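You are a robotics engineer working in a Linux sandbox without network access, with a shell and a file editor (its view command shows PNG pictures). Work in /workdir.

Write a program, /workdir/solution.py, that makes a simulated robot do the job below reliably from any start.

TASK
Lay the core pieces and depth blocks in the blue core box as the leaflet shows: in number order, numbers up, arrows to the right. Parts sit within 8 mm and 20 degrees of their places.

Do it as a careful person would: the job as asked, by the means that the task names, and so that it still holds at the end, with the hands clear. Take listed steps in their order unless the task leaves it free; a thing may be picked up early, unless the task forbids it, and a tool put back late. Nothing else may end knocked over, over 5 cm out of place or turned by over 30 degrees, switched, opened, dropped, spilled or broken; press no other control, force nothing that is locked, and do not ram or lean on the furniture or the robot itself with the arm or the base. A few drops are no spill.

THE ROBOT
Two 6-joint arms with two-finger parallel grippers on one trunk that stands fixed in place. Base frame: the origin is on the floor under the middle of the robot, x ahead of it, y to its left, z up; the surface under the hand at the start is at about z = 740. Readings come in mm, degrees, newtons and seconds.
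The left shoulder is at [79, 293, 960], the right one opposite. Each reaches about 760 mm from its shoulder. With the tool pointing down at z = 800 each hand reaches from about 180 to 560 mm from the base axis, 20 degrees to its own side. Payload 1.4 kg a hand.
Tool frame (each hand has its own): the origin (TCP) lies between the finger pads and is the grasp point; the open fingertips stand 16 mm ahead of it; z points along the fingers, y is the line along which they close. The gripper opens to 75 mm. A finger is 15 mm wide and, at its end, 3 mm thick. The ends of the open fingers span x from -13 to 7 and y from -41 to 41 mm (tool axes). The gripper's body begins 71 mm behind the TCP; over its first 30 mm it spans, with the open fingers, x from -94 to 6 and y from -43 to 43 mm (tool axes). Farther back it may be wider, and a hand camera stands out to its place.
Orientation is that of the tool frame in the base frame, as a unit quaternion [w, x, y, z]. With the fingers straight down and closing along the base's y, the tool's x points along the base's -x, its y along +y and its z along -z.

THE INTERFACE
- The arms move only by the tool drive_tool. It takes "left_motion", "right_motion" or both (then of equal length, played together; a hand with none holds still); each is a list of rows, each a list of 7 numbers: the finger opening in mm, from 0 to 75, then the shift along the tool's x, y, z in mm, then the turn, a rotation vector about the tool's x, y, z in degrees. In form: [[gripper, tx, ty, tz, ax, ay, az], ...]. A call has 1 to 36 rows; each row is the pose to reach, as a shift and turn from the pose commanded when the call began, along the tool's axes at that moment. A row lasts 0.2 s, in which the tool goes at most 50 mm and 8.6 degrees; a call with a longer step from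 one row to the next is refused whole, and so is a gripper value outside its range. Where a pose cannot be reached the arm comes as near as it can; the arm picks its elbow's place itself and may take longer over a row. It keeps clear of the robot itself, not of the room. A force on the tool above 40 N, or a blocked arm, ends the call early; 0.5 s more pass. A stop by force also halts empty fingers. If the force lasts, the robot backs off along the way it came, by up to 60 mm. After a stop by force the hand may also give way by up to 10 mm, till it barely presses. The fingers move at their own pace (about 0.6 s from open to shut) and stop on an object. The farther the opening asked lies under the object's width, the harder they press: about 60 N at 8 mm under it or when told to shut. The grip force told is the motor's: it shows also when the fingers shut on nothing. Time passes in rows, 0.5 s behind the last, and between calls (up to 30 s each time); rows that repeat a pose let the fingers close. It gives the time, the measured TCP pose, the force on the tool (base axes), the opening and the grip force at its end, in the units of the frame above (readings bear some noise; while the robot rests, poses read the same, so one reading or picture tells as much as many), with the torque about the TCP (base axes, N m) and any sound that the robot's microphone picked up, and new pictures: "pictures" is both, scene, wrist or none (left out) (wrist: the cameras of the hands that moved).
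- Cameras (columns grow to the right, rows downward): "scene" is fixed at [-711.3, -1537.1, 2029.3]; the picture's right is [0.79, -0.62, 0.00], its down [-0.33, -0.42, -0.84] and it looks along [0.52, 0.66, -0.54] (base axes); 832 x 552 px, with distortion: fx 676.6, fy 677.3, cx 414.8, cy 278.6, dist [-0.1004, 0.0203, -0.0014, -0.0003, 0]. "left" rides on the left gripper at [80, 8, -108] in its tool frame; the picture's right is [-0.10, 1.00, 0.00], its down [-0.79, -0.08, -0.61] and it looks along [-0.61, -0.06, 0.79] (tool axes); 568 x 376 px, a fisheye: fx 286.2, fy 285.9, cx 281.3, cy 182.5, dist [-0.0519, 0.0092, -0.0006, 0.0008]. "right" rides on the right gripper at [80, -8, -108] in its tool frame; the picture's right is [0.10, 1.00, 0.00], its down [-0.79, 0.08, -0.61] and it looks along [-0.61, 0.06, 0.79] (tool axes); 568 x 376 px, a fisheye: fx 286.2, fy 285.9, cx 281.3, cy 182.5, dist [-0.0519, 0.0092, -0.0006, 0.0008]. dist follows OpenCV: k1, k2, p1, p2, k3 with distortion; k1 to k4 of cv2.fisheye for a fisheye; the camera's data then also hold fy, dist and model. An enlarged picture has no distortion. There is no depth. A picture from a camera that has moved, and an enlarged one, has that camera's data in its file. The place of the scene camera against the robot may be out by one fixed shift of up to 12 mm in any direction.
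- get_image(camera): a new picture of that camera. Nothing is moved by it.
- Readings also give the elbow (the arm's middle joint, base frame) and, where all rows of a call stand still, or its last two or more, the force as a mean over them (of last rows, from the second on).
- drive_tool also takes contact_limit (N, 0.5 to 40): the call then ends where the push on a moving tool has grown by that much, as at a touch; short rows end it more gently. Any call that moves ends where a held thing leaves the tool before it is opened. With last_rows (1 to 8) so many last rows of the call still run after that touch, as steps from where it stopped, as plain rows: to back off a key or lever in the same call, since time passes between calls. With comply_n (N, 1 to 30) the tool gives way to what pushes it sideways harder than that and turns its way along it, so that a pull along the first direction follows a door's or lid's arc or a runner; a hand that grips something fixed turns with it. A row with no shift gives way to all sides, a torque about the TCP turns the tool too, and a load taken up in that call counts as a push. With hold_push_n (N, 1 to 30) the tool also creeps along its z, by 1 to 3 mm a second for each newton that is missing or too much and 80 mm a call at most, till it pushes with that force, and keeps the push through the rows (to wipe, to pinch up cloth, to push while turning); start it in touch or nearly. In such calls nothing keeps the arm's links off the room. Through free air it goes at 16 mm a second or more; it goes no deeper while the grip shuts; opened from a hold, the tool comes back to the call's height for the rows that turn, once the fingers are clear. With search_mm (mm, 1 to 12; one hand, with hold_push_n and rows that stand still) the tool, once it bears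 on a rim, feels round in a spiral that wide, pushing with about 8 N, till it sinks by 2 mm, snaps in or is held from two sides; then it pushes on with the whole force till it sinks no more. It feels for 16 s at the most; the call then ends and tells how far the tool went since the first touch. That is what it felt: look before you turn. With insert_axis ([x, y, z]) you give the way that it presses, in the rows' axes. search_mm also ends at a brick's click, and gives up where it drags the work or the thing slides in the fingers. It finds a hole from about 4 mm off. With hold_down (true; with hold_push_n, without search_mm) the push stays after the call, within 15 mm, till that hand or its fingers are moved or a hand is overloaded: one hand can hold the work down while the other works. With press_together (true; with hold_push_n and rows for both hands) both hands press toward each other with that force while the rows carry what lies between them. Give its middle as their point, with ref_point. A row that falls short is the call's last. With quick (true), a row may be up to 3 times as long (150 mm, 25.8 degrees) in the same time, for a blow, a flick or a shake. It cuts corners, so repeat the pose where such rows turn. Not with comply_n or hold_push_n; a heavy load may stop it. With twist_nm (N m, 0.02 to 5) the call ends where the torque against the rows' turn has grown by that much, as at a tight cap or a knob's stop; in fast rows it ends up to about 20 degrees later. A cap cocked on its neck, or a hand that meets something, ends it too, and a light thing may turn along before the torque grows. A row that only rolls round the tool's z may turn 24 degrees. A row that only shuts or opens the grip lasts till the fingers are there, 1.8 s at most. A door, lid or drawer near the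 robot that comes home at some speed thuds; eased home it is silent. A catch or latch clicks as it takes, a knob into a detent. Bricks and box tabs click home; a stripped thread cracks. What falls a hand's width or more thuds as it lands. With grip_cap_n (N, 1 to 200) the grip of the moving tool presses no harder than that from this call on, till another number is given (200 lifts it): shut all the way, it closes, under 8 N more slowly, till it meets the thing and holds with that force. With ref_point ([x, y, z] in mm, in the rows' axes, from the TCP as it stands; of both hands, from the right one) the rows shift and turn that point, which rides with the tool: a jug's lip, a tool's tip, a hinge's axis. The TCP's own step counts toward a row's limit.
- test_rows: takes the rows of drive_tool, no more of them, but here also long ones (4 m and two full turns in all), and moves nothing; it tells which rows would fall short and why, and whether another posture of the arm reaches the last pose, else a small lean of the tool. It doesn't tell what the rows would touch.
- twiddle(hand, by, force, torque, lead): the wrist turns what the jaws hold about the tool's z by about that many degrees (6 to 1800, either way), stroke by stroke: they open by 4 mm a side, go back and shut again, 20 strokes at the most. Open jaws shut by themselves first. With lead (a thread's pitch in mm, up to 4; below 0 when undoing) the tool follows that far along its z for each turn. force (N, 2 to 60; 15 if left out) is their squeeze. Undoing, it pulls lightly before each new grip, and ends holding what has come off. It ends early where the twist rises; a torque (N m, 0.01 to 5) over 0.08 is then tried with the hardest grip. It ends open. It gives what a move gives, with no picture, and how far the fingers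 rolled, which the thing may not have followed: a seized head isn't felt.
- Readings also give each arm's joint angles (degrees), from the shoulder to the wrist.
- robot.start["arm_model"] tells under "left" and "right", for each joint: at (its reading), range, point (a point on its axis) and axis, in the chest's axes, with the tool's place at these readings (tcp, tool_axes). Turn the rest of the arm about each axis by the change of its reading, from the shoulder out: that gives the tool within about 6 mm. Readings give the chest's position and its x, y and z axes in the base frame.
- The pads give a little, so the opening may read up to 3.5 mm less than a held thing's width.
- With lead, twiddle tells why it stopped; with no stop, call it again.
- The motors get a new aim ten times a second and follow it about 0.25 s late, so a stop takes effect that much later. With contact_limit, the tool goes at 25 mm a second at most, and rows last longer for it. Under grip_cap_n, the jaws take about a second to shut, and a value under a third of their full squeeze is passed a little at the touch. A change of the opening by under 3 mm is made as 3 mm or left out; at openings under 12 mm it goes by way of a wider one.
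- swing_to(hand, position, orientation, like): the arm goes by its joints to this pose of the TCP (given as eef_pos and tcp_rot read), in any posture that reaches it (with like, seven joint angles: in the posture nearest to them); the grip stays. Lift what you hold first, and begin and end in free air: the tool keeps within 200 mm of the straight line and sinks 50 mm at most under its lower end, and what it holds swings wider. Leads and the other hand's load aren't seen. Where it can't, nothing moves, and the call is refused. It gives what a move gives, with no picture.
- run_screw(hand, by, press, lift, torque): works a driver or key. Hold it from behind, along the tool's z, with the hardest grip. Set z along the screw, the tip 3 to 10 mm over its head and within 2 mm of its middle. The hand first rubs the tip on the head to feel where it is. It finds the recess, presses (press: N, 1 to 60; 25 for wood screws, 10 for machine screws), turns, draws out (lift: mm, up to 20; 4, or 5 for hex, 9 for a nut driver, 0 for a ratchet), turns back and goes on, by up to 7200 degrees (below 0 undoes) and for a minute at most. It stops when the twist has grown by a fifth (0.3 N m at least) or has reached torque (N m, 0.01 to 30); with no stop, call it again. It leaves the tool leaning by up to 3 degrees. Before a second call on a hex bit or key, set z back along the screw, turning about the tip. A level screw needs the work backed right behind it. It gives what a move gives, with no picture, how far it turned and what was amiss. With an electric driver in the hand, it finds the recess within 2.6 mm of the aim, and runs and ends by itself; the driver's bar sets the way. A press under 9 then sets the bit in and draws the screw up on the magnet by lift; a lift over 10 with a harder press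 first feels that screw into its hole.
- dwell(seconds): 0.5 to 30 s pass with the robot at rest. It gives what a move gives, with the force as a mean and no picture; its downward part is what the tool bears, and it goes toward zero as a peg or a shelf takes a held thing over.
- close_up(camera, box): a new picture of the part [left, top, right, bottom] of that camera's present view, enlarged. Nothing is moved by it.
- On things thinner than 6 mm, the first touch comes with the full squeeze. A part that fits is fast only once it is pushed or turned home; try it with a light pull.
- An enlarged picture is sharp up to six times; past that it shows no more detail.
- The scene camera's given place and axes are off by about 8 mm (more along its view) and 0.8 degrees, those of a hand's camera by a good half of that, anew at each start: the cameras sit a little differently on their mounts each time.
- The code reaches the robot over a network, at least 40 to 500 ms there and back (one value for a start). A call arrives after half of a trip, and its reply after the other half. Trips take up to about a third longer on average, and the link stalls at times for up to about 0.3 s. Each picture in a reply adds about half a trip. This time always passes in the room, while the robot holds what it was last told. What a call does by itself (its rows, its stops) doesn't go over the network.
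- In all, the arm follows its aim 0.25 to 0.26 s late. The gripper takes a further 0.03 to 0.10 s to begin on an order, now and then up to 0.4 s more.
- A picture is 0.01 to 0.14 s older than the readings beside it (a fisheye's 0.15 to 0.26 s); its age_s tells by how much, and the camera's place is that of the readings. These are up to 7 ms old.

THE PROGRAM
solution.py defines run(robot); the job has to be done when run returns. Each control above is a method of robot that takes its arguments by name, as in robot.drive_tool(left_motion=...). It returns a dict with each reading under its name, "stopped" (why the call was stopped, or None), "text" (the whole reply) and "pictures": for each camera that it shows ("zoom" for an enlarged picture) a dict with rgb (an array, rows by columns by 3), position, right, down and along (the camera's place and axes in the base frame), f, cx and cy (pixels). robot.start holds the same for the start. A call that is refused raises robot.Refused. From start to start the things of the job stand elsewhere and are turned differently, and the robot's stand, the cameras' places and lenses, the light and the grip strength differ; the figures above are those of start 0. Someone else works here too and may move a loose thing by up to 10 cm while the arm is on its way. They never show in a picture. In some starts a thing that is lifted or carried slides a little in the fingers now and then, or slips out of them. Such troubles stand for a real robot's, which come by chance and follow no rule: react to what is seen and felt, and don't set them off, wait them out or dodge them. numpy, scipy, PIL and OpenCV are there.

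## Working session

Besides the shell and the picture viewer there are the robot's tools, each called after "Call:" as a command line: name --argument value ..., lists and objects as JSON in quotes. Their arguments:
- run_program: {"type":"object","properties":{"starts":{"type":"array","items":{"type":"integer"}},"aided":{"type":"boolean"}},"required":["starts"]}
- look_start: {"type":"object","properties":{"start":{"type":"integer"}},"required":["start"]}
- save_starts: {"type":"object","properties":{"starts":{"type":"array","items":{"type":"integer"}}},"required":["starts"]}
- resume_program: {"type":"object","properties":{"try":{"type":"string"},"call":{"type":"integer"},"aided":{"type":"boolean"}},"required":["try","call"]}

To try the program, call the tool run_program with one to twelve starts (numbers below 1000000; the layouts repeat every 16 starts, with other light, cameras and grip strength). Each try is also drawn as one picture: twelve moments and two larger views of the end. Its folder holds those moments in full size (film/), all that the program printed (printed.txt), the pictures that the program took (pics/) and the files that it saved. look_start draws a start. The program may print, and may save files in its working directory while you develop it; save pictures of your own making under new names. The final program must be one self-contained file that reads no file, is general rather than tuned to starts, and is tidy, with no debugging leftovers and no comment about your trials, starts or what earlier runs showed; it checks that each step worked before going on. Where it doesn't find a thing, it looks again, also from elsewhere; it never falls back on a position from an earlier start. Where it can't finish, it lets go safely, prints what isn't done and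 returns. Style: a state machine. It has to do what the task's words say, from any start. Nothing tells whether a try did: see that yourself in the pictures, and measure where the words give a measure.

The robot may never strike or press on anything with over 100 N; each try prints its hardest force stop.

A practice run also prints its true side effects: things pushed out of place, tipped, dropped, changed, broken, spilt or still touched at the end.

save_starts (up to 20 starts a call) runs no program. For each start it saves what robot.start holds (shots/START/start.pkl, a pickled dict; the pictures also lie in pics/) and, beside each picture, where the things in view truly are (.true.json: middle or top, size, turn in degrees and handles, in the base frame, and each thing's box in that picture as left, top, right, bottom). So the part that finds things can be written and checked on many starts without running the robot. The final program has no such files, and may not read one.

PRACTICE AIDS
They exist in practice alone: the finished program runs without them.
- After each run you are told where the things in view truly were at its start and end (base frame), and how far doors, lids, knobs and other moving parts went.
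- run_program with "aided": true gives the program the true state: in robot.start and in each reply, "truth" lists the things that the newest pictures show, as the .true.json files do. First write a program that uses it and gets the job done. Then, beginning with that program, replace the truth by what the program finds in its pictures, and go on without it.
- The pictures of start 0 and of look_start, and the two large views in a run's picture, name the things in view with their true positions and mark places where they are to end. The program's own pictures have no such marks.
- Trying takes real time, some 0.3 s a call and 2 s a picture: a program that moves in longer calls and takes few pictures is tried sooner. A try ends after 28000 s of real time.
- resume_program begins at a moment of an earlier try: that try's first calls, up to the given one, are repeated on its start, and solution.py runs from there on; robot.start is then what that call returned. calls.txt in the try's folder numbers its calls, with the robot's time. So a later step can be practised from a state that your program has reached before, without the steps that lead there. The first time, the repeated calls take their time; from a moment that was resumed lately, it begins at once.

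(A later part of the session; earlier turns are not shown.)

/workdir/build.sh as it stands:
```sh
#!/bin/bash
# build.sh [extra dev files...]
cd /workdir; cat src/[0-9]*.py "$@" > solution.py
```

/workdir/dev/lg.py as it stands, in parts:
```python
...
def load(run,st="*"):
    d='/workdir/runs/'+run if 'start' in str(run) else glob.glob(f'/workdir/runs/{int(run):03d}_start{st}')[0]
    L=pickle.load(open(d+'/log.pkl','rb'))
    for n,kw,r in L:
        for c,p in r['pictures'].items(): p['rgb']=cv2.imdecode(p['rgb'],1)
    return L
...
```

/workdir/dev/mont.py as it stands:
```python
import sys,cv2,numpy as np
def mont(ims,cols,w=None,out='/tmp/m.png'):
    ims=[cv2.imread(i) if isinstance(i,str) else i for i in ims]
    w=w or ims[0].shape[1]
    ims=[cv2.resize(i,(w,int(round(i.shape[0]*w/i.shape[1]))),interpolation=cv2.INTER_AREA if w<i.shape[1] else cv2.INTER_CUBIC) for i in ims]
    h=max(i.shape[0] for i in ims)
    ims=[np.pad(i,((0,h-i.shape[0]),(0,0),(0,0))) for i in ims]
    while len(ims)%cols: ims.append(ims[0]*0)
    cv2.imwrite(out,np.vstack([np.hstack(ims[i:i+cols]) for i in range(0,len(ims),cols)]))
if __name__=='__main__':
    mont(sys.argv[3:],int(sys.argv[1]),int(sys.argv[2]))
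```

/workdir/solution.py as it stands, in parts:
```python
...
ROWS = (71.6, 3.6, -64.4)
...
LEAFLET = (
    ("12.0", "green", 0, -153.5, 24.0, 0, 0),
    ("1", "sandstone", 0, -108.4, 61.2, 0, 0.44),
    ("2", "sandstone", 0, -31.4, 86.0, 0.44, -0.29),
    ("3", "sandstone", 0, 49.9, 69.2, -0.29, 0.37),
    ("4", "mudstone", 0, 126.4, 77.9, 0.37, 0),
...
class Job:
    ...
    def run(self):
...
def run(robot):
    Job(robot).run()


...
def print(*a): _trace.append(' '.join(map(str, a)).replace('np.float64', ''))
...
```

```bash
cd /workdir; cat src/4_arm.py src/6_world.py
```

```text
# -------------------------------------------------------------------------------- arms

JOINTS = [0, 1, 3, 4, 5, 6]
DOWN = turned(y=180)
FINGERTIP = (6.3, 1.58, 13.5)
PAD = 10.0
# With a straighter elbow than this, the joints' friction reads as a large force.
LEAST_BEND = 18.0
# One finger, with y counted from its pad, and the palm and the camera behind it (tool axes).
FINGER = np.array([(6.5, 0, 15), (6.5, 3, 15), (-5.5, 0, 15), (-5.5, 3, 15),
                   (9, 0, -60), (9, 21, -60), (-58, 0, -60), (-58, 21, -60)], float)
PALM = grid((-94, 8), (-44, 44), (-68, -90)).reshape(-1, 3)
CAMERA_BODY = grid((55, 105), (-30, 30), (-85, -115)).reshape(-1, 3)
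TRUNK_FRONT = 168.0


def crowding(tools):
    """How far the hand, in these poses, reaches back into the room that the robot keeps free round its trunk."""
    return (TRUNK_FRONT - apply(tools, np.vstack([PALM, CAMERA_BODY]))[..., 0].min(-1)).clip(0)


def steps(start, end, length):
    """The poses, that far apart at most, by which one pose is shifted to another."""
    shift = end[:3, 3] - start[:3, 3]
    return [pose(share * shift) @ start for share in np.linspace(0, 1, int(np.ceil(norm(shift) / length)) + 1)[1:]]


class Chain:
    """The joints of one arm; both directions work on whole arrays."""

    def __init__(self, start, side):
        model = start["arm_model"][side]
        chest = frame(start["chest axes"], start["chest position"])
        self.rest = np.array(model["at"], float)[JOINTS]
        self.limits = np.array(model["range"], float)[JOINTS]
        self.points = apply(chest, np.array(model["point"], float)[JOINTS])
        self.axes = unit(np.array(model["axis"], float)[JOINTS] @ chest[:3, :3].T)
        self.tool = chest @ frame(model["tool_axes"], model["tcp"])
        self.wrist = self.points[5] + self.axes[5] * (self.axes[5] @ (self.points[4] - self.points[5]))
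        self.upper, self.fore = np.diff(self.points[1:4], axis=0)
        self.bend = angle_about(self.axes[1], self.upper, self.fore)
        self.limits[2, 0] = self.rest[2] - self.bend + LEAST_BEND

    def hinge(self, joint, angle):
        turn = pose(turn=np.multiply.outer(angle, self.axes[joint]))
        turn[..., :3, 3] = self.points[joint] - turn[..., :3, :3] @ self.points[joint]
        return turn

    def forward(self, angles):
        tool = self.tool
        for joint in reversed(range(6)):
            tool = self.hinge(joint, angles[..., joint] - self.rest[joint]) @ tool
        return tool

    def solve(self, tool):
        """Joint angles with the elbow up; out of reach, the elbow comes out straight."""
        base, pitch, _, _, swing, roll = self.axes
        motion = tool @ inv(self.tool)
        wrist = motion[..., :3, :3] @ self.wrist + motion[..., :3, 3]
        q1 = angle_about(base, self.wrist - self.points[0], wrist - self.points[0])
        motion = self.hinge(0, -q1) @ motion
        pointing = motion[..., :3, :3] @ roll
        total = angle_about(pitch, np.cross(pitch, roll), np.cross(pitch, pointing))
        rest = self.hinge(1, -total)[..., :3, :3] @ motion[..., :3, :3]
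        q5 = angle_about(swing, roll, rest @ roll)
        q6 = angle_about(roll, swing, self.hinge(4, -q5)[..., :3, :3] @ rest @ swing)
        span = (motion[..., :3, :3] @ self.wrist + motion[..., :3, 3] - self.points[1]
                - self.hinge(1, total)[..., :3, :3] @ (self.wrist - self.points[3]))
        upper, fore = norm(self.upper), norm(self.fore)
        cosine = (dot(span, span) - upper ** 2 - fore ** 2) / (2 * upper * fore)
        q3 = np.degrees(np.arccos(cosine.clip(-1, 1))) - self.bend
        q2 = angle_about(pitch, self.upper + self.hinge(2, q3)[..., :3, :3] @ self.fore, span)
        return (np.stack([q1, q2, q3, total - q2 - q3, q5, q6], -1) + self.rest + 180) % 360 - 180

    def eased(self, angles):
        """The angles with the elbow bent enough: the tool keeps its attitude, but may fall a little short."""
        lack = (self.limits[2, 0] - angles[..., 2]).clip(0)
        return angles + np.multiply.outer(lack, (0, -0.5, 1, -0.5, 0, 0))

    def margin(self, angles):
        """How far the joint nearest to a limit stays from it."""
        return np.minimum(angles - self.limits[:, 0], self.limits[:, 1] - angles).min(-1)


class Arm:
    """One arm. Its methods take true tool poses and undo the arm's error.

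    The error has 17 numbers: six joint offsets, shift and lean of the shoulder, and
    shift and turn of the camera on its mount.
    """

    ERROR_MEAN = np.r_[0, 1, np.zeros(8), -1, np.zeros(6)]
    ERROR_SPREAD = np.array([1.5, 1.5, 1.5, 3, 2.5, 2.5, 12, 8, 6, 0.3, 0.3, 4, 4, 6, 0.6, 0.6, 0.6])

    def __init__(self, robot, side):
        self.robot, self.side = robot, side
        self.sign = 1 if side == "left" else -1
        self.chain = Chain(robot.start, side)
        self.mount = frame([(-0.097 * self.sign, 0.995, 0), (-0.787, -0.077 * self.sign, -0.612),
                            (-0.609, -0.06 * self.sign, 0.791)], (79.8, 7.8 * self.sign, -107.5))
        self.error = self.ERROR_MEAN.copy()
        self.drift = np.eye(4)
        self.reply = robot.start
        self.opening = 75.0
        self.knows_fingers = False

    @property
    def gap(self):
        return self.reply[self.side + "_finger_gap"]

    @property
    def reading(self):
        w, x, y, z = self.reply[self.side + "_tcp_rot"]
        return frame(Rotation.from_quat((x, y, z, w)).as_matrix().T, self.reply[self.side + "_eef_pos"])

    @property
    def tool(self):
        """The true pose of the tool."""
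        return self.drift @ self.tool_at(self.chain.solve(self.reading), self.error)

    def fingertips(self):
        tip = np.array(FINGERTIP) + (0, self.gap / 2, 0)
        return np.array([tip * (1, -1, 1), tip])

    def shoulder(self, error):
        pivot = self.chain.points[0]
        return pose(pivot + error[6:9], (error[9], error[10], 0)) @ pose(-pivot)

    def tool_at(self, angles, error):
        return self.shoulder(error) @ self.chain.forward(angles + error[:6])

    def camera_mount(self, error):
        return self.mount @ pose(error[11:14], error[14:17])

    def angles_for(self, tools):
        """The joint readings at which the tool truly has these poses."""
        return self.chain.solve(inv(self.shoulder(self.error)) @ tools) - self.error[:6]

    def follow(self, tools, **options):
        """Drive through the poses, one a row. Tells whether nothing stopped the arm."""
        readings = self.chain.forward(self.chain.eased(self.angles_for(inv(self.drift) @ np.array(tools))))
        origin = self.chain.forward(self.chain.solve(self.reading))
        for first in range(0, len(readings), 36):
            batch = readings[first:first + 36]
            rows = [[self.opening] + twist(inv(origin) @ reading).tolist() for reading in batch]
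            self.reply = self.robot.drive_tool(**{self.side + "_motion": rows}, **options)
            if self.reply["stopped"]:
                return False
            origin = batch[-1]
        return True

    def move(self, *waypoints, step=15.0, **options):
        """Go in straight lines through the waypoints."""
        rows, here = [], self.tool
        for waypoint in waypoints:
            change = twist(inv(here) @ waypoint)
            count = int(max(norm(change[:3]) / step, norm(change[3:]) / 4)) + 1
            shares = np.linspace(0, 1, count + 1)[1:, None]
            rows.extend(here @ pose(shares * change[:3], shares * change[3:]))
            here = waypoint
        return self.follow(rows + [here], **options)

    def settle(self, target, tolerance=1.0, **options):
        """Take up what the soft joints have left between the tool and the target."""
        for _ in range(3):
            miss = difference(target, self.tool)
            if norm(miss[:3]) < tolerance and norm(miss[3:]) < tolerance:
                break
            if not self.move(target, **options):
                return False
        return True

    def travel(self, target, height):
        """Rise to that height, cross over clear of the trunk, and come down on the target. Tells if it got there."""
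        here = self.tool
        clear = shifted(x=max(0.0, crowding(here) - 10)) @ here
        start, end = (shifted(z=max(0.0, height - tool[2, 3])) @ tool for tool in (clear, target))
        first, last = self.angles_for(np.array([start, end]))
        count = int(max(norm(end[:3, 3] - start[:3, 3]) / 22, abs(last - first).max() / 5,
                        abs(last - first).sum() / 7)) + 2
        shares = (1 - np.cos(np.linspace(0, np.pi, count + 1)[1:, None])) / 4
        shares += np.linspace(0, 0.5, count + 1)[1:, None]
        crossing = self.tool_at(first + shares * (last - first), self.error)
        # It is the wrist that goes in a straight line, so the way is in reach if both its ends are.
        wrist = local(self.chain.tool, self.chain.wrist)
        crossing[:, :3, 3] = start[:3, 3] + shares * (end[:3, 3] - start[:3, 3])
        swerve = (start[:3, :3] + shares[..., None] * (end[:3, :3] - start[:3, :3]) - crossing[:, :3, :3]) @ wrist
        crossing[:, :2, 3] += swerve[:, :2]
        allowed = np.interp(shares[:, 0], (0, 1), crowding(np.array([start, end])))
        crossing[:, 0, 3] += (crowding(crossing) - allowed).clip(0)
        rows = steps(here, clear, 15) + steps(clear, start, 15) + list(crossing) + steps(end, target, 12)
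        self.drift = np.eye(4)
        return self.follow(rows + [target]) and norm(difference(target, self.tool)[:3]) < 35

    def set_fingers(self, opening):
        self.opening = float(opening)
        self.reply = self.robot.drive_tool(**{self.side + "_motion": [[self.opening] + [0.0] * 6] * 3})

    def picture(self, box):
        return self.robot.close_up(camera=self.side, box=box)["pictures"]["zoom"]


# ------------------------------------------------------------- arms, box and trays in view

FITS = 0.55


@dataclass
class Fit:
    """The filter's state after a view, and the share of edges that agree for each holder in it, nearest first."""

    shares: dict
    state: np.ndarray
    covariance: np.ndarray

    @property
    def worst(self):
        return min(self.shares.values(), default=1)

    def below(self, share):
        return [holder for holder in self.shares if self.shares[holder] < share]


class Site:
    """A Kalman filter over both arms' errors and the places of the box and the trays.

    Its last six numbers are the drift of the hand that looks: what the error model misses there.
    """

    DRIFT_SPREAD = np.array([1.2, 1.2, 1.2, 0.25, 0.25, 0.25])
    WANDER = np.r_[np.full(34, 0.01), np.tile((0.14, 0.14, 0.022), 3), np.zeros(6)]

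    def __init__(self, arms):
        self.arms = arms
        self.box = core_box()
        self.holders = [self.box, tray(), tray()]
        self.slots = {arm: np.arange(17) + 17 * i for i, arm in enumerate(arms)}
        self.slots.update({holder: np.arange(3) + 34 + 3 * i for i, holder in enumerate(self.holders)})
        self.drift_slots = np.arange(43, 49)
        self.outline_stages = [(self.outline_matches, reach) for reach in (70, 50, 35, 25, 15, 8)]
        self.forget()

    def forget(self):
        """Start afresh; the holders keep their poses, as obstacles, till they are placed again."""
        self.state = np.r_[Arm.ERROR_MEAN, Arm.ERROR_MEAN, np.zeros(15)]
        self.covariance = np.diag(np.r_[Arm.ERROR_SPREAD, Arm.ERROR_SPREAD, np.ones(9), self.DRIFT_SPREAD] ** 2)
        self.placed = []
        for arm in self.arms:
            arm.knows_fingers = False

    @property
    def found(self):
        return [holder for holder in self.holders if holder.pose is not None]

    def adopt(self, state, view):
        """Set the arms, the holders and the view as the state has them."""
        for arm in self.arms:
            arm.error = state[self.slots[arm]]
        for holder in self.placed:
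            x, y, yaw = state[self.slots[holder]]
            holder.pose = pose((x, y, TABLE), (0, 0, yaw))
        arm, drift = view.arm, state[self.drift_slots]
        tool = arm.tool_at(view.angles, arm.error)
        arm.drift = pose(tool[:3, 3] + drift[:3], drift[3:]) @ pose(-tool[:3, 3])
        view.pose = arm.drift @ tool @ arm.camera_mount(arm.error)

    def solve(self, view, state, prior, matches, reach, lenient=False):
        """The state and covariance that best explain the matches (holder, points, pixels, normals).

        Matches that miss by much count for little, unless the fit is a lenient one.
        """
        arm, (mean, information) = view.arm, prior
        cameras = [arm.tool_at(view.angles, error) @ arm.camera_mount(error)
                   for error in arm.error + np.vstack([np.zeros(17), np.eye(17) * 0.01])]
        camera_rows = np.array([difference(camera, cameras[0]) for camera in cameras[1:]]) / 0.01
        pivot = arm.tool_at(view.angles, arm.error)[:3, 3]
        matches = [(holder, local(holder.pose, points), *rest) for holder, points, *rest in matches]
        for _ in range(4):
            hessian, gradient = information.copy(), information @ (mean - state)
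            for holder, points, pixels, normals in matches:
                points = apply(holder.pose, points)
                misses, slopes = view.misfit(points, pixels, normals)
                rows = np.zeros((len(points), len(state)))
                rows[:, self.slots[arm]] = -twist_rows(points, slopes, view.eye) @ camera_rows.T
                rows[:, self.drift_slots] = -twist_rows(points, slopes, pivot)
                rows[:, self.slots[holder]] = twist_rows(points, slopes, holder.pose[:3, 3])[:, [0, 1, 5]]
                weights = trust(misses, reach * (4 if lenient else 1)) / reach ** 2
                hessian += rows.T @ (rows * weights[:, None])
                gradient += rows.T @ (weights * misses)
            state = state + np.linalg.solve(hessian, gradient)
            self.adopt(state, view)
        return state, inv(hessian)

    def spot(self, view, holder):
        """Search the whole view for the holder; gives its rough x, y and yaw, or None."""
        if holder is self.box:
            inside = view.showing("box") - view.showing("table")
            outside = 1 - 2 * view.showing("box")
        else:
            inside = view.showing("tray") - view.showing("table", "box")
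            outside = 2 * view.showing("table", "box") - 1
        step = 5.0
        (inside, places), (outside, _) = (view.from_above(image, TABLE + 20, step) for image in (inside, outside))
        cells = grid(np.arange(-50, 51) * step, np.arange(-50, 51) * step, [0])[:, :, 0]
        best = (0.45, None)
        for yaw in RIGHTWARD + np.arange(-40, 41, 5):
            beyond = (abs(local(turned(z=yaw), cells)[..., :2]) - holder.high[:2]).max(-1)
            score = sum(cv2.filter2D(image, -1, (kernel / kernel.sum()).astype(np.float32),
                                     borderType=cv2.BORDER_CONSTANT)
                        for image, kernel in ((inside, beyond < 0), (outside, (beyond > 0) & (beyond < 30)))) / 2
            if holder is not self.box:
                side = 1 if holder is self.holders[1] else -1
                score[places[..., 1] * side < 100] = 0
            cell = np.unravel_index(score.argmax(), score.shape)
            if score[cell] > best[0]:
                best = (score[cell], np.r_[places[cell][:2], yaw])
        return best[1]

    def corner_matches(self, view, holder, place):
        """Matches that put the holder's corners where a holder at that place has them."""
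        corners = np.repeat(grid((-1, 1), (-1, 1), [0]).reshape(-1, 3) * holder.high + (0, 0, 20), 8, 0)
        corners = apply(pose((*place[:2], TABLE), (0, 0, place[2])), corners)
        return holder, corners, view.project(corners), np.tile(np.eye(2), (16, 1))

    def outline_matches(self, view, holder, obstacles, reach):
        points, tangents = view.edges(holder, holder.pose, obstacles)
        beside = unit(np.cross(tangents, points - view.eye)) * 0.5
        left, right = (holder.hides(view.eye, 2 * (points + side) - view.eye) for side in (beside, -beside))
        points, tangents = points[left != right], (tangents * np.where(left, -1, 1)[:, None])[left != right]
        if holder is self.box:
            contents = np.zeros_like(view.free)
            view.paint(contents, apply(holder.pose, holder.corners * 0.8), 1)
            region = largest_hull(view.showing("box"), contents)
        else:
            region = 1 - view.showing("table", "box")
        pixels, normals, found = view.match_outline(points, tangents, region, reach)
        return holder, points[found], pixels[found], normals[found]

    def edge_matches(self, view, holder, obstacles, reach):
        points, tangents = view.edges(holder, holder.pose, obstacles)
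        pixels, normals, found = view.match_edges(points, tangents, reach)
        return holder, points[found], pixels[found], normals[found]

    def attempt(self, view, parts, holders, doubts=0.0, stages=(), place=None):
        """One fit of the view to these holders, with doubts added to the state's spread.

        The stages are coarse ones to begin with; a place is where the first holder was spotted.
        """
        state = self.state.copy()
        if place is not None and doubts[self.slots[holders[0]]].any():
            state[self.slots[holders[0]]] = place
        prior = state, inv(self.covariance + np.diag(self.WANDER ** 2 + doubts ** 2))
        self.adopt(state, view)
        if place is not None:
            state, _ = self.solve(view, state, prior, [self.corner_matches(view, holders[0], place)], 60, True)
        obstacles = self.found + [part for part in parts if part.pose is not None]
        for matcher, reach in [*stages] + [(self.edge_matches, reach) for reach in (6, 4, 2)]:
            matches = [matcher(view, holder, obstacles, reach) for holder in holders]
            state, covariance = self.solve(view, state, prior, matches, reach, matcher == self.outline_matches)
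        edges = {holder: view.edges(holder, holder.pose, obstacles) for holder in holders}
        weights = {holder: ((260 / norm(edges[holder][0] - view.eye, axis=1)) ** 2).sum() for holder in holders}
        shown = sorted((holder for holder in holders if weights[holder] > 150), key=weights.get, reverse=True)
        return Fit({holder: view.agreement(*edges[holder]) for holder in shown}, state, covariance)

    def best_fit(self, view, parts, holders):
        """A fit as the filter has it or, if clearly better, with the hand and the holders a little off."""
        fit = self.attempt(view, parts, holders)
        for stages in ([(self.edge_matches, reach) for reach in (20, 13, 9)], self.outline_stages):
            if fit.below(0.7):
                doubts = np.r_[np.zeros(43), 3 * self.DRIFT_SPREAD]
                for holder in fit.below(0.7):
                    doubts[self.slots[holder]] = (3, 3, 1)
                retry = self.attempt(view, parts, holders, doubts, stages)
                if sum(retry.shares.values()) > sum(fit.shares.values()) + 0.08:
                    fit = retry
        return fit

    def locate(self, view, parts):
        """Fit the view to the holders and learn from it. Gives whether that worked, and those that are astray."""
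        fit = self.best_fit(view, parts, self.placed)
        astray = fit.below(FITS)
        if astray and next(iter(fit.shares)) not in astray:
            fit = self.best_fit(view, parts, [holder for holder in self.placed if holder not in astray])
        return self.conclude(view, fit), astray

    def discover(self, view, holder, parts, moved):
        """Find the holder in a view that shows most of it, however wrong the arm is read."""
        self.adopt(self.state, view)
        place = self.spot(view, holder)
        if place is None:
            return False
        placed, before, doubts = list(self.placed), holder.pose, np.zeros(49)
        if moved or holder not in placed:
            doubts[self.slots[holder]] = (60, 60, 15)
        self.placed += [holder] * (holder not in placed)
        fit = self.attempt(view, parts, [holder], doubts, self.outline_stages, place)
        fit.shares.setdefault(holder, 0)
        if fit.worst < FITS:
            self.placed, holder.pose = placed, before
        return self.conclude(view, fit)

    def conclude(self, view, fit):
        """Keep a fit that agrees with the picture; tells whether it did."""
        fitted = fit.worst >= FITS
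        self.adopt(fit.state if fitted else self.state, view)
        if fitted:
            self.state[:43], self.covariance[:43, :43] = fit.state[:43], fit.covariance[:43, :43]
        return fitted

    def learn_fingers(self, view):
        """Learn from the fingertips in the view how the camera sits on the hand."""
        arm, pixels = view.arm, view.fingertips()
        if pixels is None:
            return

        def expected(state):
            seen = local(arm.camera_mount(state[self.slots[arm]]), arm.fingertips())
            return (view.focal * seen[:, :2] / seen[:, 2:] + view.centre).ravel()

        state = self.state
        for _ in range(3):
            rows = np.array([expected(state + 0.01 * change) - expected(state) for change in np.eye(49)]).T / 0.01
            gain = self.covariance @ rows.T @ inv(rows @ self.covariance @ rows.T + 0.4 ** 2 * np.eye(4))
            state = self.state + gain @ (pixels.ravel() - expected(state) + rows @ (state - self.state))
        if norm(state[self.slots[arm]][11:14]) < 24:
            self.state, self.covariance = state, self.covariance - gain @ rows @ self.covariance
            self.adopt(state, view)
            arm.knows_fingers = True
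```

```bash
cd /workdir; ./build.sh; python3 -m pyflakes solution.py 2>&1 | head; awk 'length>120{print FILENAME": "FNR}' solution.py; python3 - <<'E'
import ast,re,collections
s=open('/workdir/solution.py').read();t=ast.parse(s)
names=set()
for n in ast.walk(t):
    if isinstance(n,(ast.FunctionDef,ast.ClassDef)): names.add(n.name)
    if isinstance(n,ast.Name) and isinstance(n.ctx,ast.Store): names.add(n.id)
    if isinstance(n,ast.Attribute) and isinstance(n.ctx,ast.Store): names.add(n.attr)
    if isinstance(n,ast.alias): names.add((n.asname or n.name))
    if isinstance(n,ast.arg): names.add(n.arg)
print([n for n in names if len(re.findall(r'\b'+re.escape(n)+r'\b',s))<2])
E
grep -n "#" solution.py | grep -v -- "-----"; grep -n -E "open\(|print\(|import " solution.py
```

```text
python3.13: No module named pyflakes
['carry', 'inspect', 'release', 'grasp', 'survey', 'finish', 'choose', 'divert', 'approach', 'relocate']
28:# The leaflet, in its order: mark, material, row, place along the row, length, end slants.
48:# Pen strokes of the handwriting, for characters 21.5 high, and the arrow on a core piece.
64:# Colours against that of the table: log(red / green), log(blue / green), log brightness.
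373:# With a straighter elbow than this, the joints' friction reads as a large force.
375:# One finger, with y counted from its pad, and the palm and the camera behind it (tool axes).
550:        # It is the wrist that goes in a straight line, so the way is in reach if both its ends are.
607:    # The cameras flatten highlights, which would make bright colours look pale.
996:# How far a part may be from a guess, as shifts and turns in its own frame.
1144:            # Nothing floats: a part that is parallel to a channel and close over it lies in it.
1348:# Across a block, along it, and from a chamfer to the edge opposite: closing line, middle, width, cost.
1561:            # Let go within 25 degrees of upright, a block rights itself; else it settles on a chamfer.
1569:        # Off the channel's middle, the lower of two leaning fingers has more room.
1628:# Shift and turn up to which a part counts as in its place: when just laid, and later on.
1692:    # Moving and looking.
1763:    # What is known of the parts.
1787:    # The part in hand.
1840:    # What to move next.
1851:            # A stranger goes first; between two rightful neighbours, the later one makes room.
1856:            # The last free channel is about to be filled: what needs it as a resting place goes first.
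1867:    # The states.
11:from dataclasses import dataclass
12:from enum import Enum, auto
13:from itertools import product
14:from operator import attrgetter, itemgetter
16:import cv2
17:import numpy as np
18:from numpy.linalg import inv, norm
19:from scipy.spatial.transform import Rotation
1686:                print(f"A call was refused: {refusal}")
1733:        print(f"The {holder.colour} was not found.")
1810:        print(f"The {self.part.name} slipped out of the hand.")
1838:        print("Not in place: " + ", ".join(undone) if undone else "All parts lie in the box as the leaflet shows.")
```

Call:
run_program --starts '[200,201,202,203,204]' --aided false

```text
start 200: the program ran to its end; ended at 1032 s after 389 calls; force stops 0; side effects: none; picture: runs/023_start200/film.png
truly, at the start (base frame, mm): core box middle [469.0, -64.0, 770.0], turned -92.0 degrees; green depth block middle [406.0, 217.0, 766.0], turned -90.0 degrees; sandstone core piece middle [474.0, -342.0, 765.0], turned -90.0 degrees; sandstone core piece middle [542.0, 331.0, 765.0], turned 90.0 degrees; sandstone core piece middle [338.0, -454.0, 765.0], turned -90.0 degrees; mudstone core piece middle [338.0, 337.0, 765.0], turned -90.0 degrees; mudstone core piece middle [542.0, -448.0, 765.0], turned 90.0 degrees; mudstone core piece middle [474.0, 222.0, 765.0], turned -90.0 degrees; yellow depth block middle [406.0, -337.0, 766.0], turned -90.0 degrees; limestone core piece middle [406.0, 330.0, 765.0], turned -90.0 degrees; limestone core piece middle [474.0, -450.0, 765.0], turned -90.0 degrees; limestone core piece middle [338.0, 221.0, 765.0], turned 90.0 degrees; shale core piece middle [542.0, -333.0, 765.0], turned -90.0 degrees; orange depth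 block middle [474.0, 333.0, 766.0], turned -90.0 degrees; shale core piece middle [338.0, -332.0, 765.0], turned 90.0 degrees; shale core piece middle [542.0, 222.0, 765.0], turned -90.0 degrees
truly, at the end (base frame, mm): core box middle [470.0, -64.0, 770.0], turned -92.0 degrees; green depth block middle [546.0, 87.0, 770.0], turned -92.0 degrees; sandstone core piece middle [543.0, 38.0, 769.0], turned -92.0 degrees; sandstone core piece middle [543.0, -34.0, 769.0], turned -92.0 degrees; sandstone core piece middle [539.0, -115.0, 769.0], turned -92.0 degrees; mudstone core piece middle [537.0, -186.0, 769.0], turned -92.0 degrees; mudstone core piece middle [477.0, 56.0, 769.0], turned -93.0 degrees; mudstone core piece middle [474.0, -6.0, 769.0], turned -93.0 degrees; yellow depth block middle [473.0, -55.0, 770.0], turned -92.0 degrees; limestone core piece middle [471.0, -119.0, 769.0], turned -92.0 degrees; limestone core piece middle [468.0, -191.0, 769.0], turned -92.0 degrees; limestone core piece middle [407.0, 62.0, 769.0], turned -93.0 degrees; shale core piece middle [409.0, 5.0, 769.0], turned -92.0 degrees; orange depth block middle [405.0, -41.0, 770.0], turned -92.0 degrees; shale core piece middle [403.0, -105.0, 769.0], turned -92.0 degrees; shale core piece middle [401.0, -167.0, 769.0], turned -92.0 degrees
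All parts lie in the box as the leaflet shows.

start 201: the program ran to its end; ended at 1208 s after 322 calls; force stops 0; side effects: none; picture: runs/023_start201/film.png
truly, at the start (base frame, mm): core box middle [348.0, -63.0, 770.0], turned -88.0 degrees; green depth block middle [306.0, 217.0, 766.0], turned -90.0 degrees; sandstone core piece middle [374.0, -342.0, 765.0], turned -90.0 degrees; sandstone core piece middle [442.0, 331.0, 765.0], turned 90.0 degrees; sandstone core piece middle [238.0, -454.0, 765.0], turned -90.0 degrees; mudstone core piece middle [238.0, 337.0, 765.0], turned -90.0 degrees; mudstone core piece middle [442.0, -448.0, 765.0], turned 90.0 degrees; mudstone core piece middle [374.0, 222.0, 765.0], turned -90.0 degrees; yellow depth block middle [306.0, -337.0, 766.0], turned -90.0 degrees; limestone core piece middle [306.0, 330.0, 765.0], turned -90.0 degrees; limestone core piece middle [374.0, -450.0, 765.0], turned -90.0 degrees; limestone core piece middle [238.0, 221.0, 765.0], turned 90.0 degrees; shale core piece middle [442.0, -333.0, 765.0], turned -90.0 degrees; orange depth block middle [374.0, 333.0, 766.0], turned -90.0 degrees; shale core piece middle [238.0, -332.0, 765.0], turned 90.0 degrees; shale core piece middle [442.0, 222.0, 765.0], turned -90.0 degrees
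truly, at the end (base frame, mm): core box middle [348.0, -63.0, 770.0], turned -88.0 degrees; green depth block middle [412.0, 95.0, 770.0], turned -87.0 degrees; sandstone core piece middle [414.0, 47.0, 769.0], turned -88.0 degrees; sandstone core piece middle [416.0, -27.0, 769.0], turned -88.0 degrees; sandstone core piece middle [421.0, -108.0, 769.0], turned -88.0 degrees; mudstone core piece middle [423.0, -181.0, 769.0], turned -88.0 degrees; mudstone core piece middle [346.0, 57.0, 769.0], turned -87.0 degrees; mudstone core piece middle [347.0, -6.0, 769.0], turned -88.0 degrees; yellow depth block middle [351.0, -52.0, 770.0], turned -87.0 degrees; limestone core piece middle [351.0, -117.0, 769.0], turned -88.0 degrees; limestone core piece middle [356.0, -190.0, 769.0], turned -88.0 degrees; limestone core piece middle [276.0, 61.0, 769.0], turned -88.0 degrees; shale core piece middle [281.0, 3.0, 769.0], turned -88.0 degrees; orange depth block middle [282.0, -45.0, 770.0], turned -88.0 degrees; shale core piece middle [284.0, -108.0, 769.0], turned -87.0 degrees; shale core piece middle [286.0, -170.0, 769.0], turned -88.0 degrees
All parts lie in the box as the leaflet shows.

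start 202: the program ran to its end; ended at 1339 s after 386 calls; force stops 0; side effects: none; picture: runs/023_start202/film.png
truly, at the start (base frame, mm): core box middle [376.0, 97.0, 770.0], turned -87.0 degrees; green depth block middle [306.0, 367.0, 766.0], turned -90.0 degrees; sandstone core piece middle [374.0, -192.0, 765.0], turned -90.0 degrees; sandstone core piece middle [442.0, 481.0, 765.0], turned 90.0 degrees; sandstone core piece middle [238.0, -304.0, 765.0], turned -90.0 degrees; mudstone core piece middle [238.0, 487.0, 765.0], turned -90.0 degrees; mudstone core piece middle [442.0, -298.0, 765.0], turned 90.0 degrees; mudstone core piece middle [374.0, 372.0, 765.0], turned -90.0 degrees; yellow depth block middle [306.0, -187.0, 766.0], turned -90.0 degrees; limestone core piece middle [306.0, 480.0, 765.0], turned -90.0 degrees; limestone core piece middle [374.0, -300.0, 765.0], turned -90.0 degrees; limestone core piece middle [238.0, 371.0, 765.0], turned 90.0 degrees; shale core piece middle [442.0, -183.0, 765.0], turned -90.0 degrees; orange depth block middle [374.0, 483.0, 766.0], turned -90.0 degrees; shale core piece middle [238.0, -182.0, 765.0], turned 90.0 degrees; shale core piece middle [442.0, 372.0, 765.0], turned -90.0 degrees
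truly, at the end (base frame, mm): core box middle [376.0, 97.0, 770.0], turned -87.0 degrees; green depth block middle [438.0, 255.0, 770.0], turned -87.0 degrees; sandstone core piece middle [439.0, 207.0, 769.0], turned -87.0 degrees; sandstone core piece middle [444.0, 134.0, 769.0], turned -88.0 degrees; sandstone core piece middle [450.0, 52.0, 769.0], turned -87.0 degrees; mudstone core piece middle [454.0, -21.0, 769.0], turned -87.0 degrees; mudstone core piece middle [372.0, 216.0, 769.0], turned -87.0 degrees; mudstone core piece middle [374.0, 153.0, 769.0], turned -88.0 degrees; yellow depth block middle [380.0, 107.0, 770.0], turned -87.0 degrees; limestone core piece middle [380.0, 43.0, 769.0], turned -87.0 degrees; limestone core piece middle [385.0, -30.0, 769.0], turned -87.0 degrees; limestone core piece middle [304.0, 219.0, 769.0], turned -87.0 degrees; shale core piece middle [307.0, 159.0, 769.0], turned -87.0 degrees; orange depth block middle [310.0, 111.0, 770.0], turned -87.0 degrees; shale core piece middle [313.0, 50.0, 769.0], turned -87.0 degrees; shale core piece middle [315.0, -11.0, 769.0], turned -87.0 degrees
All parts lie in the box as the leaflet shows.

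start 203: the program ran to its end; ended at 915 s after 307 calls; force stops 0; side effects: none; picture: runs/023_start203/film.png
truly, at the start (base frame, mm): core box middle [357.0, 43.0, 770.0], turned -90.0 degrees; green depth block middle [306.0, 317.0, 766.0], turned -90.0 degrees; sandstone core piece middle [374.0, -242.0, 765.0], turned -90.0 degrees; sandstone core piece middle [442.0, 431.0, 765.0], turned 90.0 degrees; sandstone core piece middle [238.0, -354.0, 765.0], turned -90.0 degrees; mudstone core piece middle [238.0, 437.0, 765.0], turned -90.0 degrees; mudstone core piece middle [442.0, -348.0, 765.0], turned 90.0 degrees; mudstone core piece middle [374.0, 322.0, 765.0], turned -90.0 degrees; yellow depth block middle [306.0, -237.0, 766.0], turned -90.0 degrees; limestone core piece middle [306.0, 430.0, 765.0], turned -90.0 degrees; limestone core piece middle [374.0, -350.0, 765.0], turned -90.0 degrees; limestone core piece middle [238.0, 321.0, 765.0], turned 90.0 degrees; shale core piece middle [442.0, -233.0, 765.0], turned -90.0 degrees; orange depth block middle [374.0, 433.0, 766.0], turned -90.0 degrees; shale core piece middle [238.0, -232.0, 765.0], turned 90.0 degrees; shale core piece middle [442.0, 322.0, 765.0], turned -90.0 degrees
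truly, at the end (base frame, mm): core box middle [358.0, 43.0, 770.0], turned -90.0 degrees; green depth block middle [429.0, 194.0, 770.0], turned -91.0 degrees; sandstone core piece middle [428.0, 146.0, 769.0], turned -90.0 degrees; sandstone core piece middle [429.0, 74.0, 769.0], turned -91.0 degrees; sandstone core piece middle [430.0, -7.0, 769.0], turned -90.0 degrees; mudstone core piece middle [427.0, -79.0, 769.0], turned -90.0 degrees; mudstone core piece middle [361.0, 164.0, 769.0], turned -90.0 degrees; mudstone core piece middle [359.0, 99.0, 769.0], turned -91.0 degrees; yellow depth block middle [361.0, 52.0, 770.0], turned -90.0 degrees; limestone core piece middle [358.0, -12.0, 769.0], turned -90.0 degrees; limestone core piece middle [360.0, -84.0, 769.0], turned -91.0 degrees; limestone core piece middle [293.0, 169.0, 769.0], turned -91.0 degrees; shale core piece middle [293.0, 110.0, 769.0], turned -90.0 degrees; orange depth block middle [292.0, 62.0, 770.0], turned -90.0 degrees; shale core piece middle [293.0, 0.0, 769.0], turned -90.0 degrees; shale core piece middle [291.0, -62.0, 769.0], turned -90.0 degrees
All parts lie in the box as the leaflet shows.

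start 204: the program ran to its end; ended at 930 s after 313 calls; force stops 0; side effects: none; picture: runs/023_start204/film.png
truly, at the start (base frame, mm): core box middle [393.0, -62.0, 770.0], turned -89.0 degrees; green depth block middle [356.0, 217.0, 766.0], turned -90.0 degrees; sandstone core piece middle [424.0, -342.0, 765.0], turned -90.0 degrees; sandstone core piece middle [492.0, 331.0, 765.0], turned 90.0 degrees; sandstone core piece middle [288.0, -454.0, 765.0], turned -90.0 degrees; mudstone core piece middle [288.0, 337.0, 765.0], turned -90.0 degrees; mudstone core piece middle [492.0, -448.0, 765.0], turned 90.0 degrees; mudstone core piece middle [424.0, 222.0, 765.0], turned -90.0 degrees; yellow depth block middle [356.0, -337.0, 766.0], turned -90.0 degrees; limestone core piece middle [356.0, 330.0, 765.0], turned -90.0 degrees; limestone core piece middle [424.0, -450.0, 765.0], turned -90.0 degrees; limestone core piece middle [288.0, 221.0, 765.0], turned 90.0 degrees; shale core piece middle [492.0, -333.0, 765.0], turned -90.0 degrees; orange depth block middle [424.0, 333.0, 766.0], turned -90.0 degrees; shale core piece middle [288.0, -332.0, 765.0], turned 90.0 degrees; shale core piece middle [492.0, 222.0, 765.0], turned -90.0 degrees
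truly, at the end (base frame, mm): core box middle [394.0, -62.0, 770.0], turned -89.0 degrees; green depth block middle [462.0, 93.0, 770.0], turned -89.0 degrees; sandstone core piece middle [464.0, 45.0, 769.0], turned -89.0 degrees; sandstone core piece middle [464.0, -29.0, 769.0], turned -89.0 degrees; sandstone core piece middle [466.0, -111.0, 769.0], turned -89.0 degrees; mudstone core piece middle [466.0, -184.0, 769.0], turned -89.0 degrees; mudstone core piece middle [396.0, 57.0, 769.0], turned -89.0 degrees; mudstone core piece middle [395.0, -6.0, 769.0], turned -90.0 degrees; yellow depth block middle [398.0, -52.0, 770.0], turned -89.0 degrees; limestone core piece middle [397.0, -117.0, 769.0], turned -89.0 degrees; limestone core piece middle [399.0, -191.0, 769.0], turned -89.0 degrees; limestone core piece middle [326.0, 61.0, 769.0], turned -90.0 degrees; shale core piece middle [330.0, 3.0, 769.0], turned -89.0 degrees; orange depth block middle [329.0, -44.0, 770.0], turned -89.0 degrees; shale core piece middle [329.0, -106.0, 769.0], turned -89.0 degrees; shale core piece middle [329.0, -168.0, 769.0], turned -89.0 degrees
All parts lie in the box as the leaflet shows.
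```

```bash
cd /workdir; ls runs/023_start200 | head; ls runs/023_start200/pics | tail -5; cat runs/023_start200/printed.txt; grep -rl "truly" runs/023_start200 | head; cp solution.py /tmp/sol_023.py; python3 -c "
import json,glob
f=sorted(glob.glob('shots/8/**/*.true.json',recursive=True));print(f)
d=json.load(open(f[0]));print(str(d)[:1500])"
```

```text
calls.txt
film
film.png
pics
printed.txt
solution.py
432_zoom.png
437_zoom.json
437_zoom.png
439_zoom.json
439_zoom.png
All parts lie in the box as the leaflet shows.
runs/023_start200/solution.py
['shots/8/pics/000_left.true.json', 'shots/8/pics/000_right.true.json', 'shots/8/pics/000_scene.true.json']
{'time_s': 0.0, 'things': [{'name': 'core box', 'centre': [469.0, -64.0, 770.0], 'size': [359.0, 222.0, 60.0], 'yaw': -92.0, 'tilt': 0, 'foot_top_z': [740.0, 800.0], 'box': [75, 96, 308, 257]}, {'name': 'green depth block', 'centre': [406.0, 217.0, 766.0], 'size': [24.0, 42.0, 44.0], 'yaw': -90.0, 'tilt': 0, 'foot_top_z': [744.0, 788.0], 'box': [362, 106, 392, 151]}, {'name': 'sandstone core piece', 'centre': [474.0, -342.0, 765.0], 'size': [71.0, 42.0, 42.0], 'yaw': -90.0, 'tilt': 0, 'foot_top_z': [744.0, 786.0], 'box': [57, 189, 88, 214]}, {'name': 'sandstone core piece', 'centre': [542.0, 331.0, 765.0], 'size': [103.0, 42.0, 42.0], 'yaw': 90.0, 'tilt': 0, 'foot_top_z': [744.0, 786.0], 'box': [407, 181, 463, 211]}, {'name': 'sandstone core piece', 'centre': [338.0, -454.0, 765.0], 'size': [84.0, 42.0, 42.0], 'yaw': -90.0, 'tilt': 0, 'foot_top_z': [744.0, 786.0], 'box': [2, 141, 29, 168]}, {'name': 'mudstone core piece', 'centre': [338.0, 337.0, 765.0], 'size': [87.0, 42.0, 42.0], 'yaw': -90.0, 'tilt': 0, 'foot_top_z': [744.0, 786.0], 'box': [421, 48, 495, 103]}, {'name': 'mudstone core piece', 'centre': [542.0, -448.0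, 765.0], 'size': [93.0, 42.0, 42.0], 'yaw': 90.0, 'tilt': 0, 'foot_top_z': [744.0, 786.0], 'box': [43, 214, 76, 239]}, {'name': 'mudstone core piece', 'centre': [474.0, 222.0, 765.0], 'size': [67.0, 42.0, 42.0], 'yaw': -90.0, 'tilt': 0, 'foot_top_z': [744.0, 786.0], 'box': [351, 152, 399, 186]}, {'name': 'yellow depth block', 'centre': [406.0, -337.0, 766.0], 
```

View /workdir/runs/023_start200/film.png

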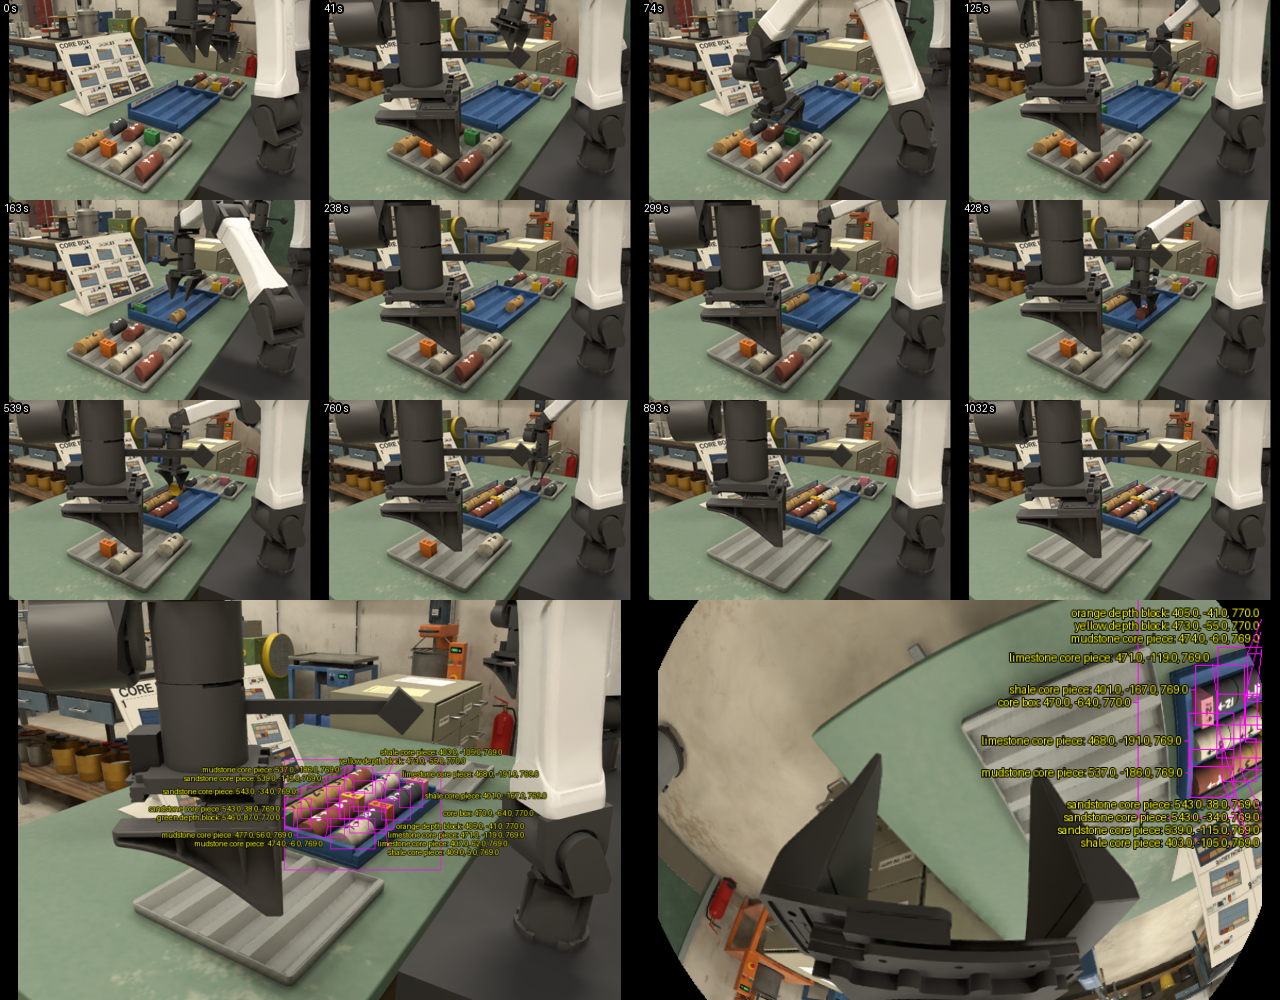

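```bash
cd /workdir/dev; cat > vf.py <<'E'
import sys,glob,cv2,numpy as np
sys.path.insert(0,'/workdir')
from solution import LEAFLET,ROWS
from mont import mont
# lines: start bx by byaw, then x y yaw of the 15 listed parts
ims=[]
for l in sys.stdin:
    run,*v=l.split();v=np.array(v,float).reshape(-1,3);bx,by,bw=v[0];c,s=np.cos(np.radians(bw)),np.sin(np.radians(bw));o=[]
    for (m,_,row,al,_,a,b),(x,y,w) in zip(LEAFLET,v[1:]):
        dx,dy=x-bx,y-by;o.append((np.hypot(c*dx+s*dy+(abs(a)-abs(b))*10.5-al,-s*dx+c*dy-ROWS[row]),abs(w-bw),m))
    print(run,len(o),'max shift %.1f (%s) max turn %.0f'%(max(o)[0],max(o)[2],max(x[1] for x in o)),'|',open(f'../runs/{run}/printed.txt').read().replace('\n',' '))
    for f in sorted(glob.glob(f'../runs/{run}/pics/*_zoom.png'))[-3:]:
        im=cv2.resize(cv2.imread(f),(400,400),interpolation=cv2.INTER_AREA);cv2.putText(im,run[4:],(5,20),0,.6,(0,0,255),2);ims.append(im)
mont(ims,3)
E
python3 vf.py <<'E'
023_start200 470 -64 -92 546 87 -92 543 38 -92 543 -34 -92 539 -115 -92 537 -186 -92 477 56 -93 474 -6 -93 473 -55 -92 471 -119 -92 468 -191 -92 407 62 -93 409 5 -92 405 -41 -92 403 -105 -92 401 -167 -92
023_start201 348 -63 -88 412 95 -87 414 47 -88 416 -27 -88 421 -108 -88 423 -181 -88 346 57 -87 347 -6 -88 351 -52 -87 351 -117 -88 356 -190 -88 276 61 -88 281 3 -88 282 -45 -88 284 -108 -87 286 -170 -88
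023_start202 376 97 -87 438 255 -87 439 207 -87 444 134 -88 450 52 -87 454 -21 -87 372 216 -87 374 153 -88 380 107 -87 380 43 -87 385 -30 -87 304 219 -87 307 159 -87 310 111 -87 313 50 -87 315 -11 -87
023_start203 358 43 -90 429 194 -91 428 146 -90 429 74 -91 430 -7 -90 427 -79 -90 361 164 -90 359 99 -91 361 52 -90 358 -12 -90 360 -84 -91 293 169 -91 293 110 -90 292 62 -90 293 0 -90 291 -62 -90
023_start204 394 -62 -89 462 93 -89 464 45 -89 464 -29 -89 466 -111 -89 466 -184 -89 396 57 -89 395 -6 -90 398 -52 -89 397 -117 -89 399 -191 -89 326 61 -90 330 3 -89 329 -44 -89 329 -106 -89 329 -168 -89
E
```

```text
023_start200 15 max shift 4.4 (12.7) max turn 1 | All parts lie in the box as the leaflet shows. 
023_start201 15 max shift 4.3 (1) max turn 1 | All parts lie in the box as the leaflet shows. 
023_start202 15 max shift 4.0 (1) max turn 1 | All parts lie in the box as the leaflet shows. 
023_start203 15 max shift 3.8 (7) max turn 1 | All parts lie in the box as the leaflet shows. 
023_start204 15 max shift 3.3 (12) max turn 1 | All parts lie in the box as the leaflet shows. 
```

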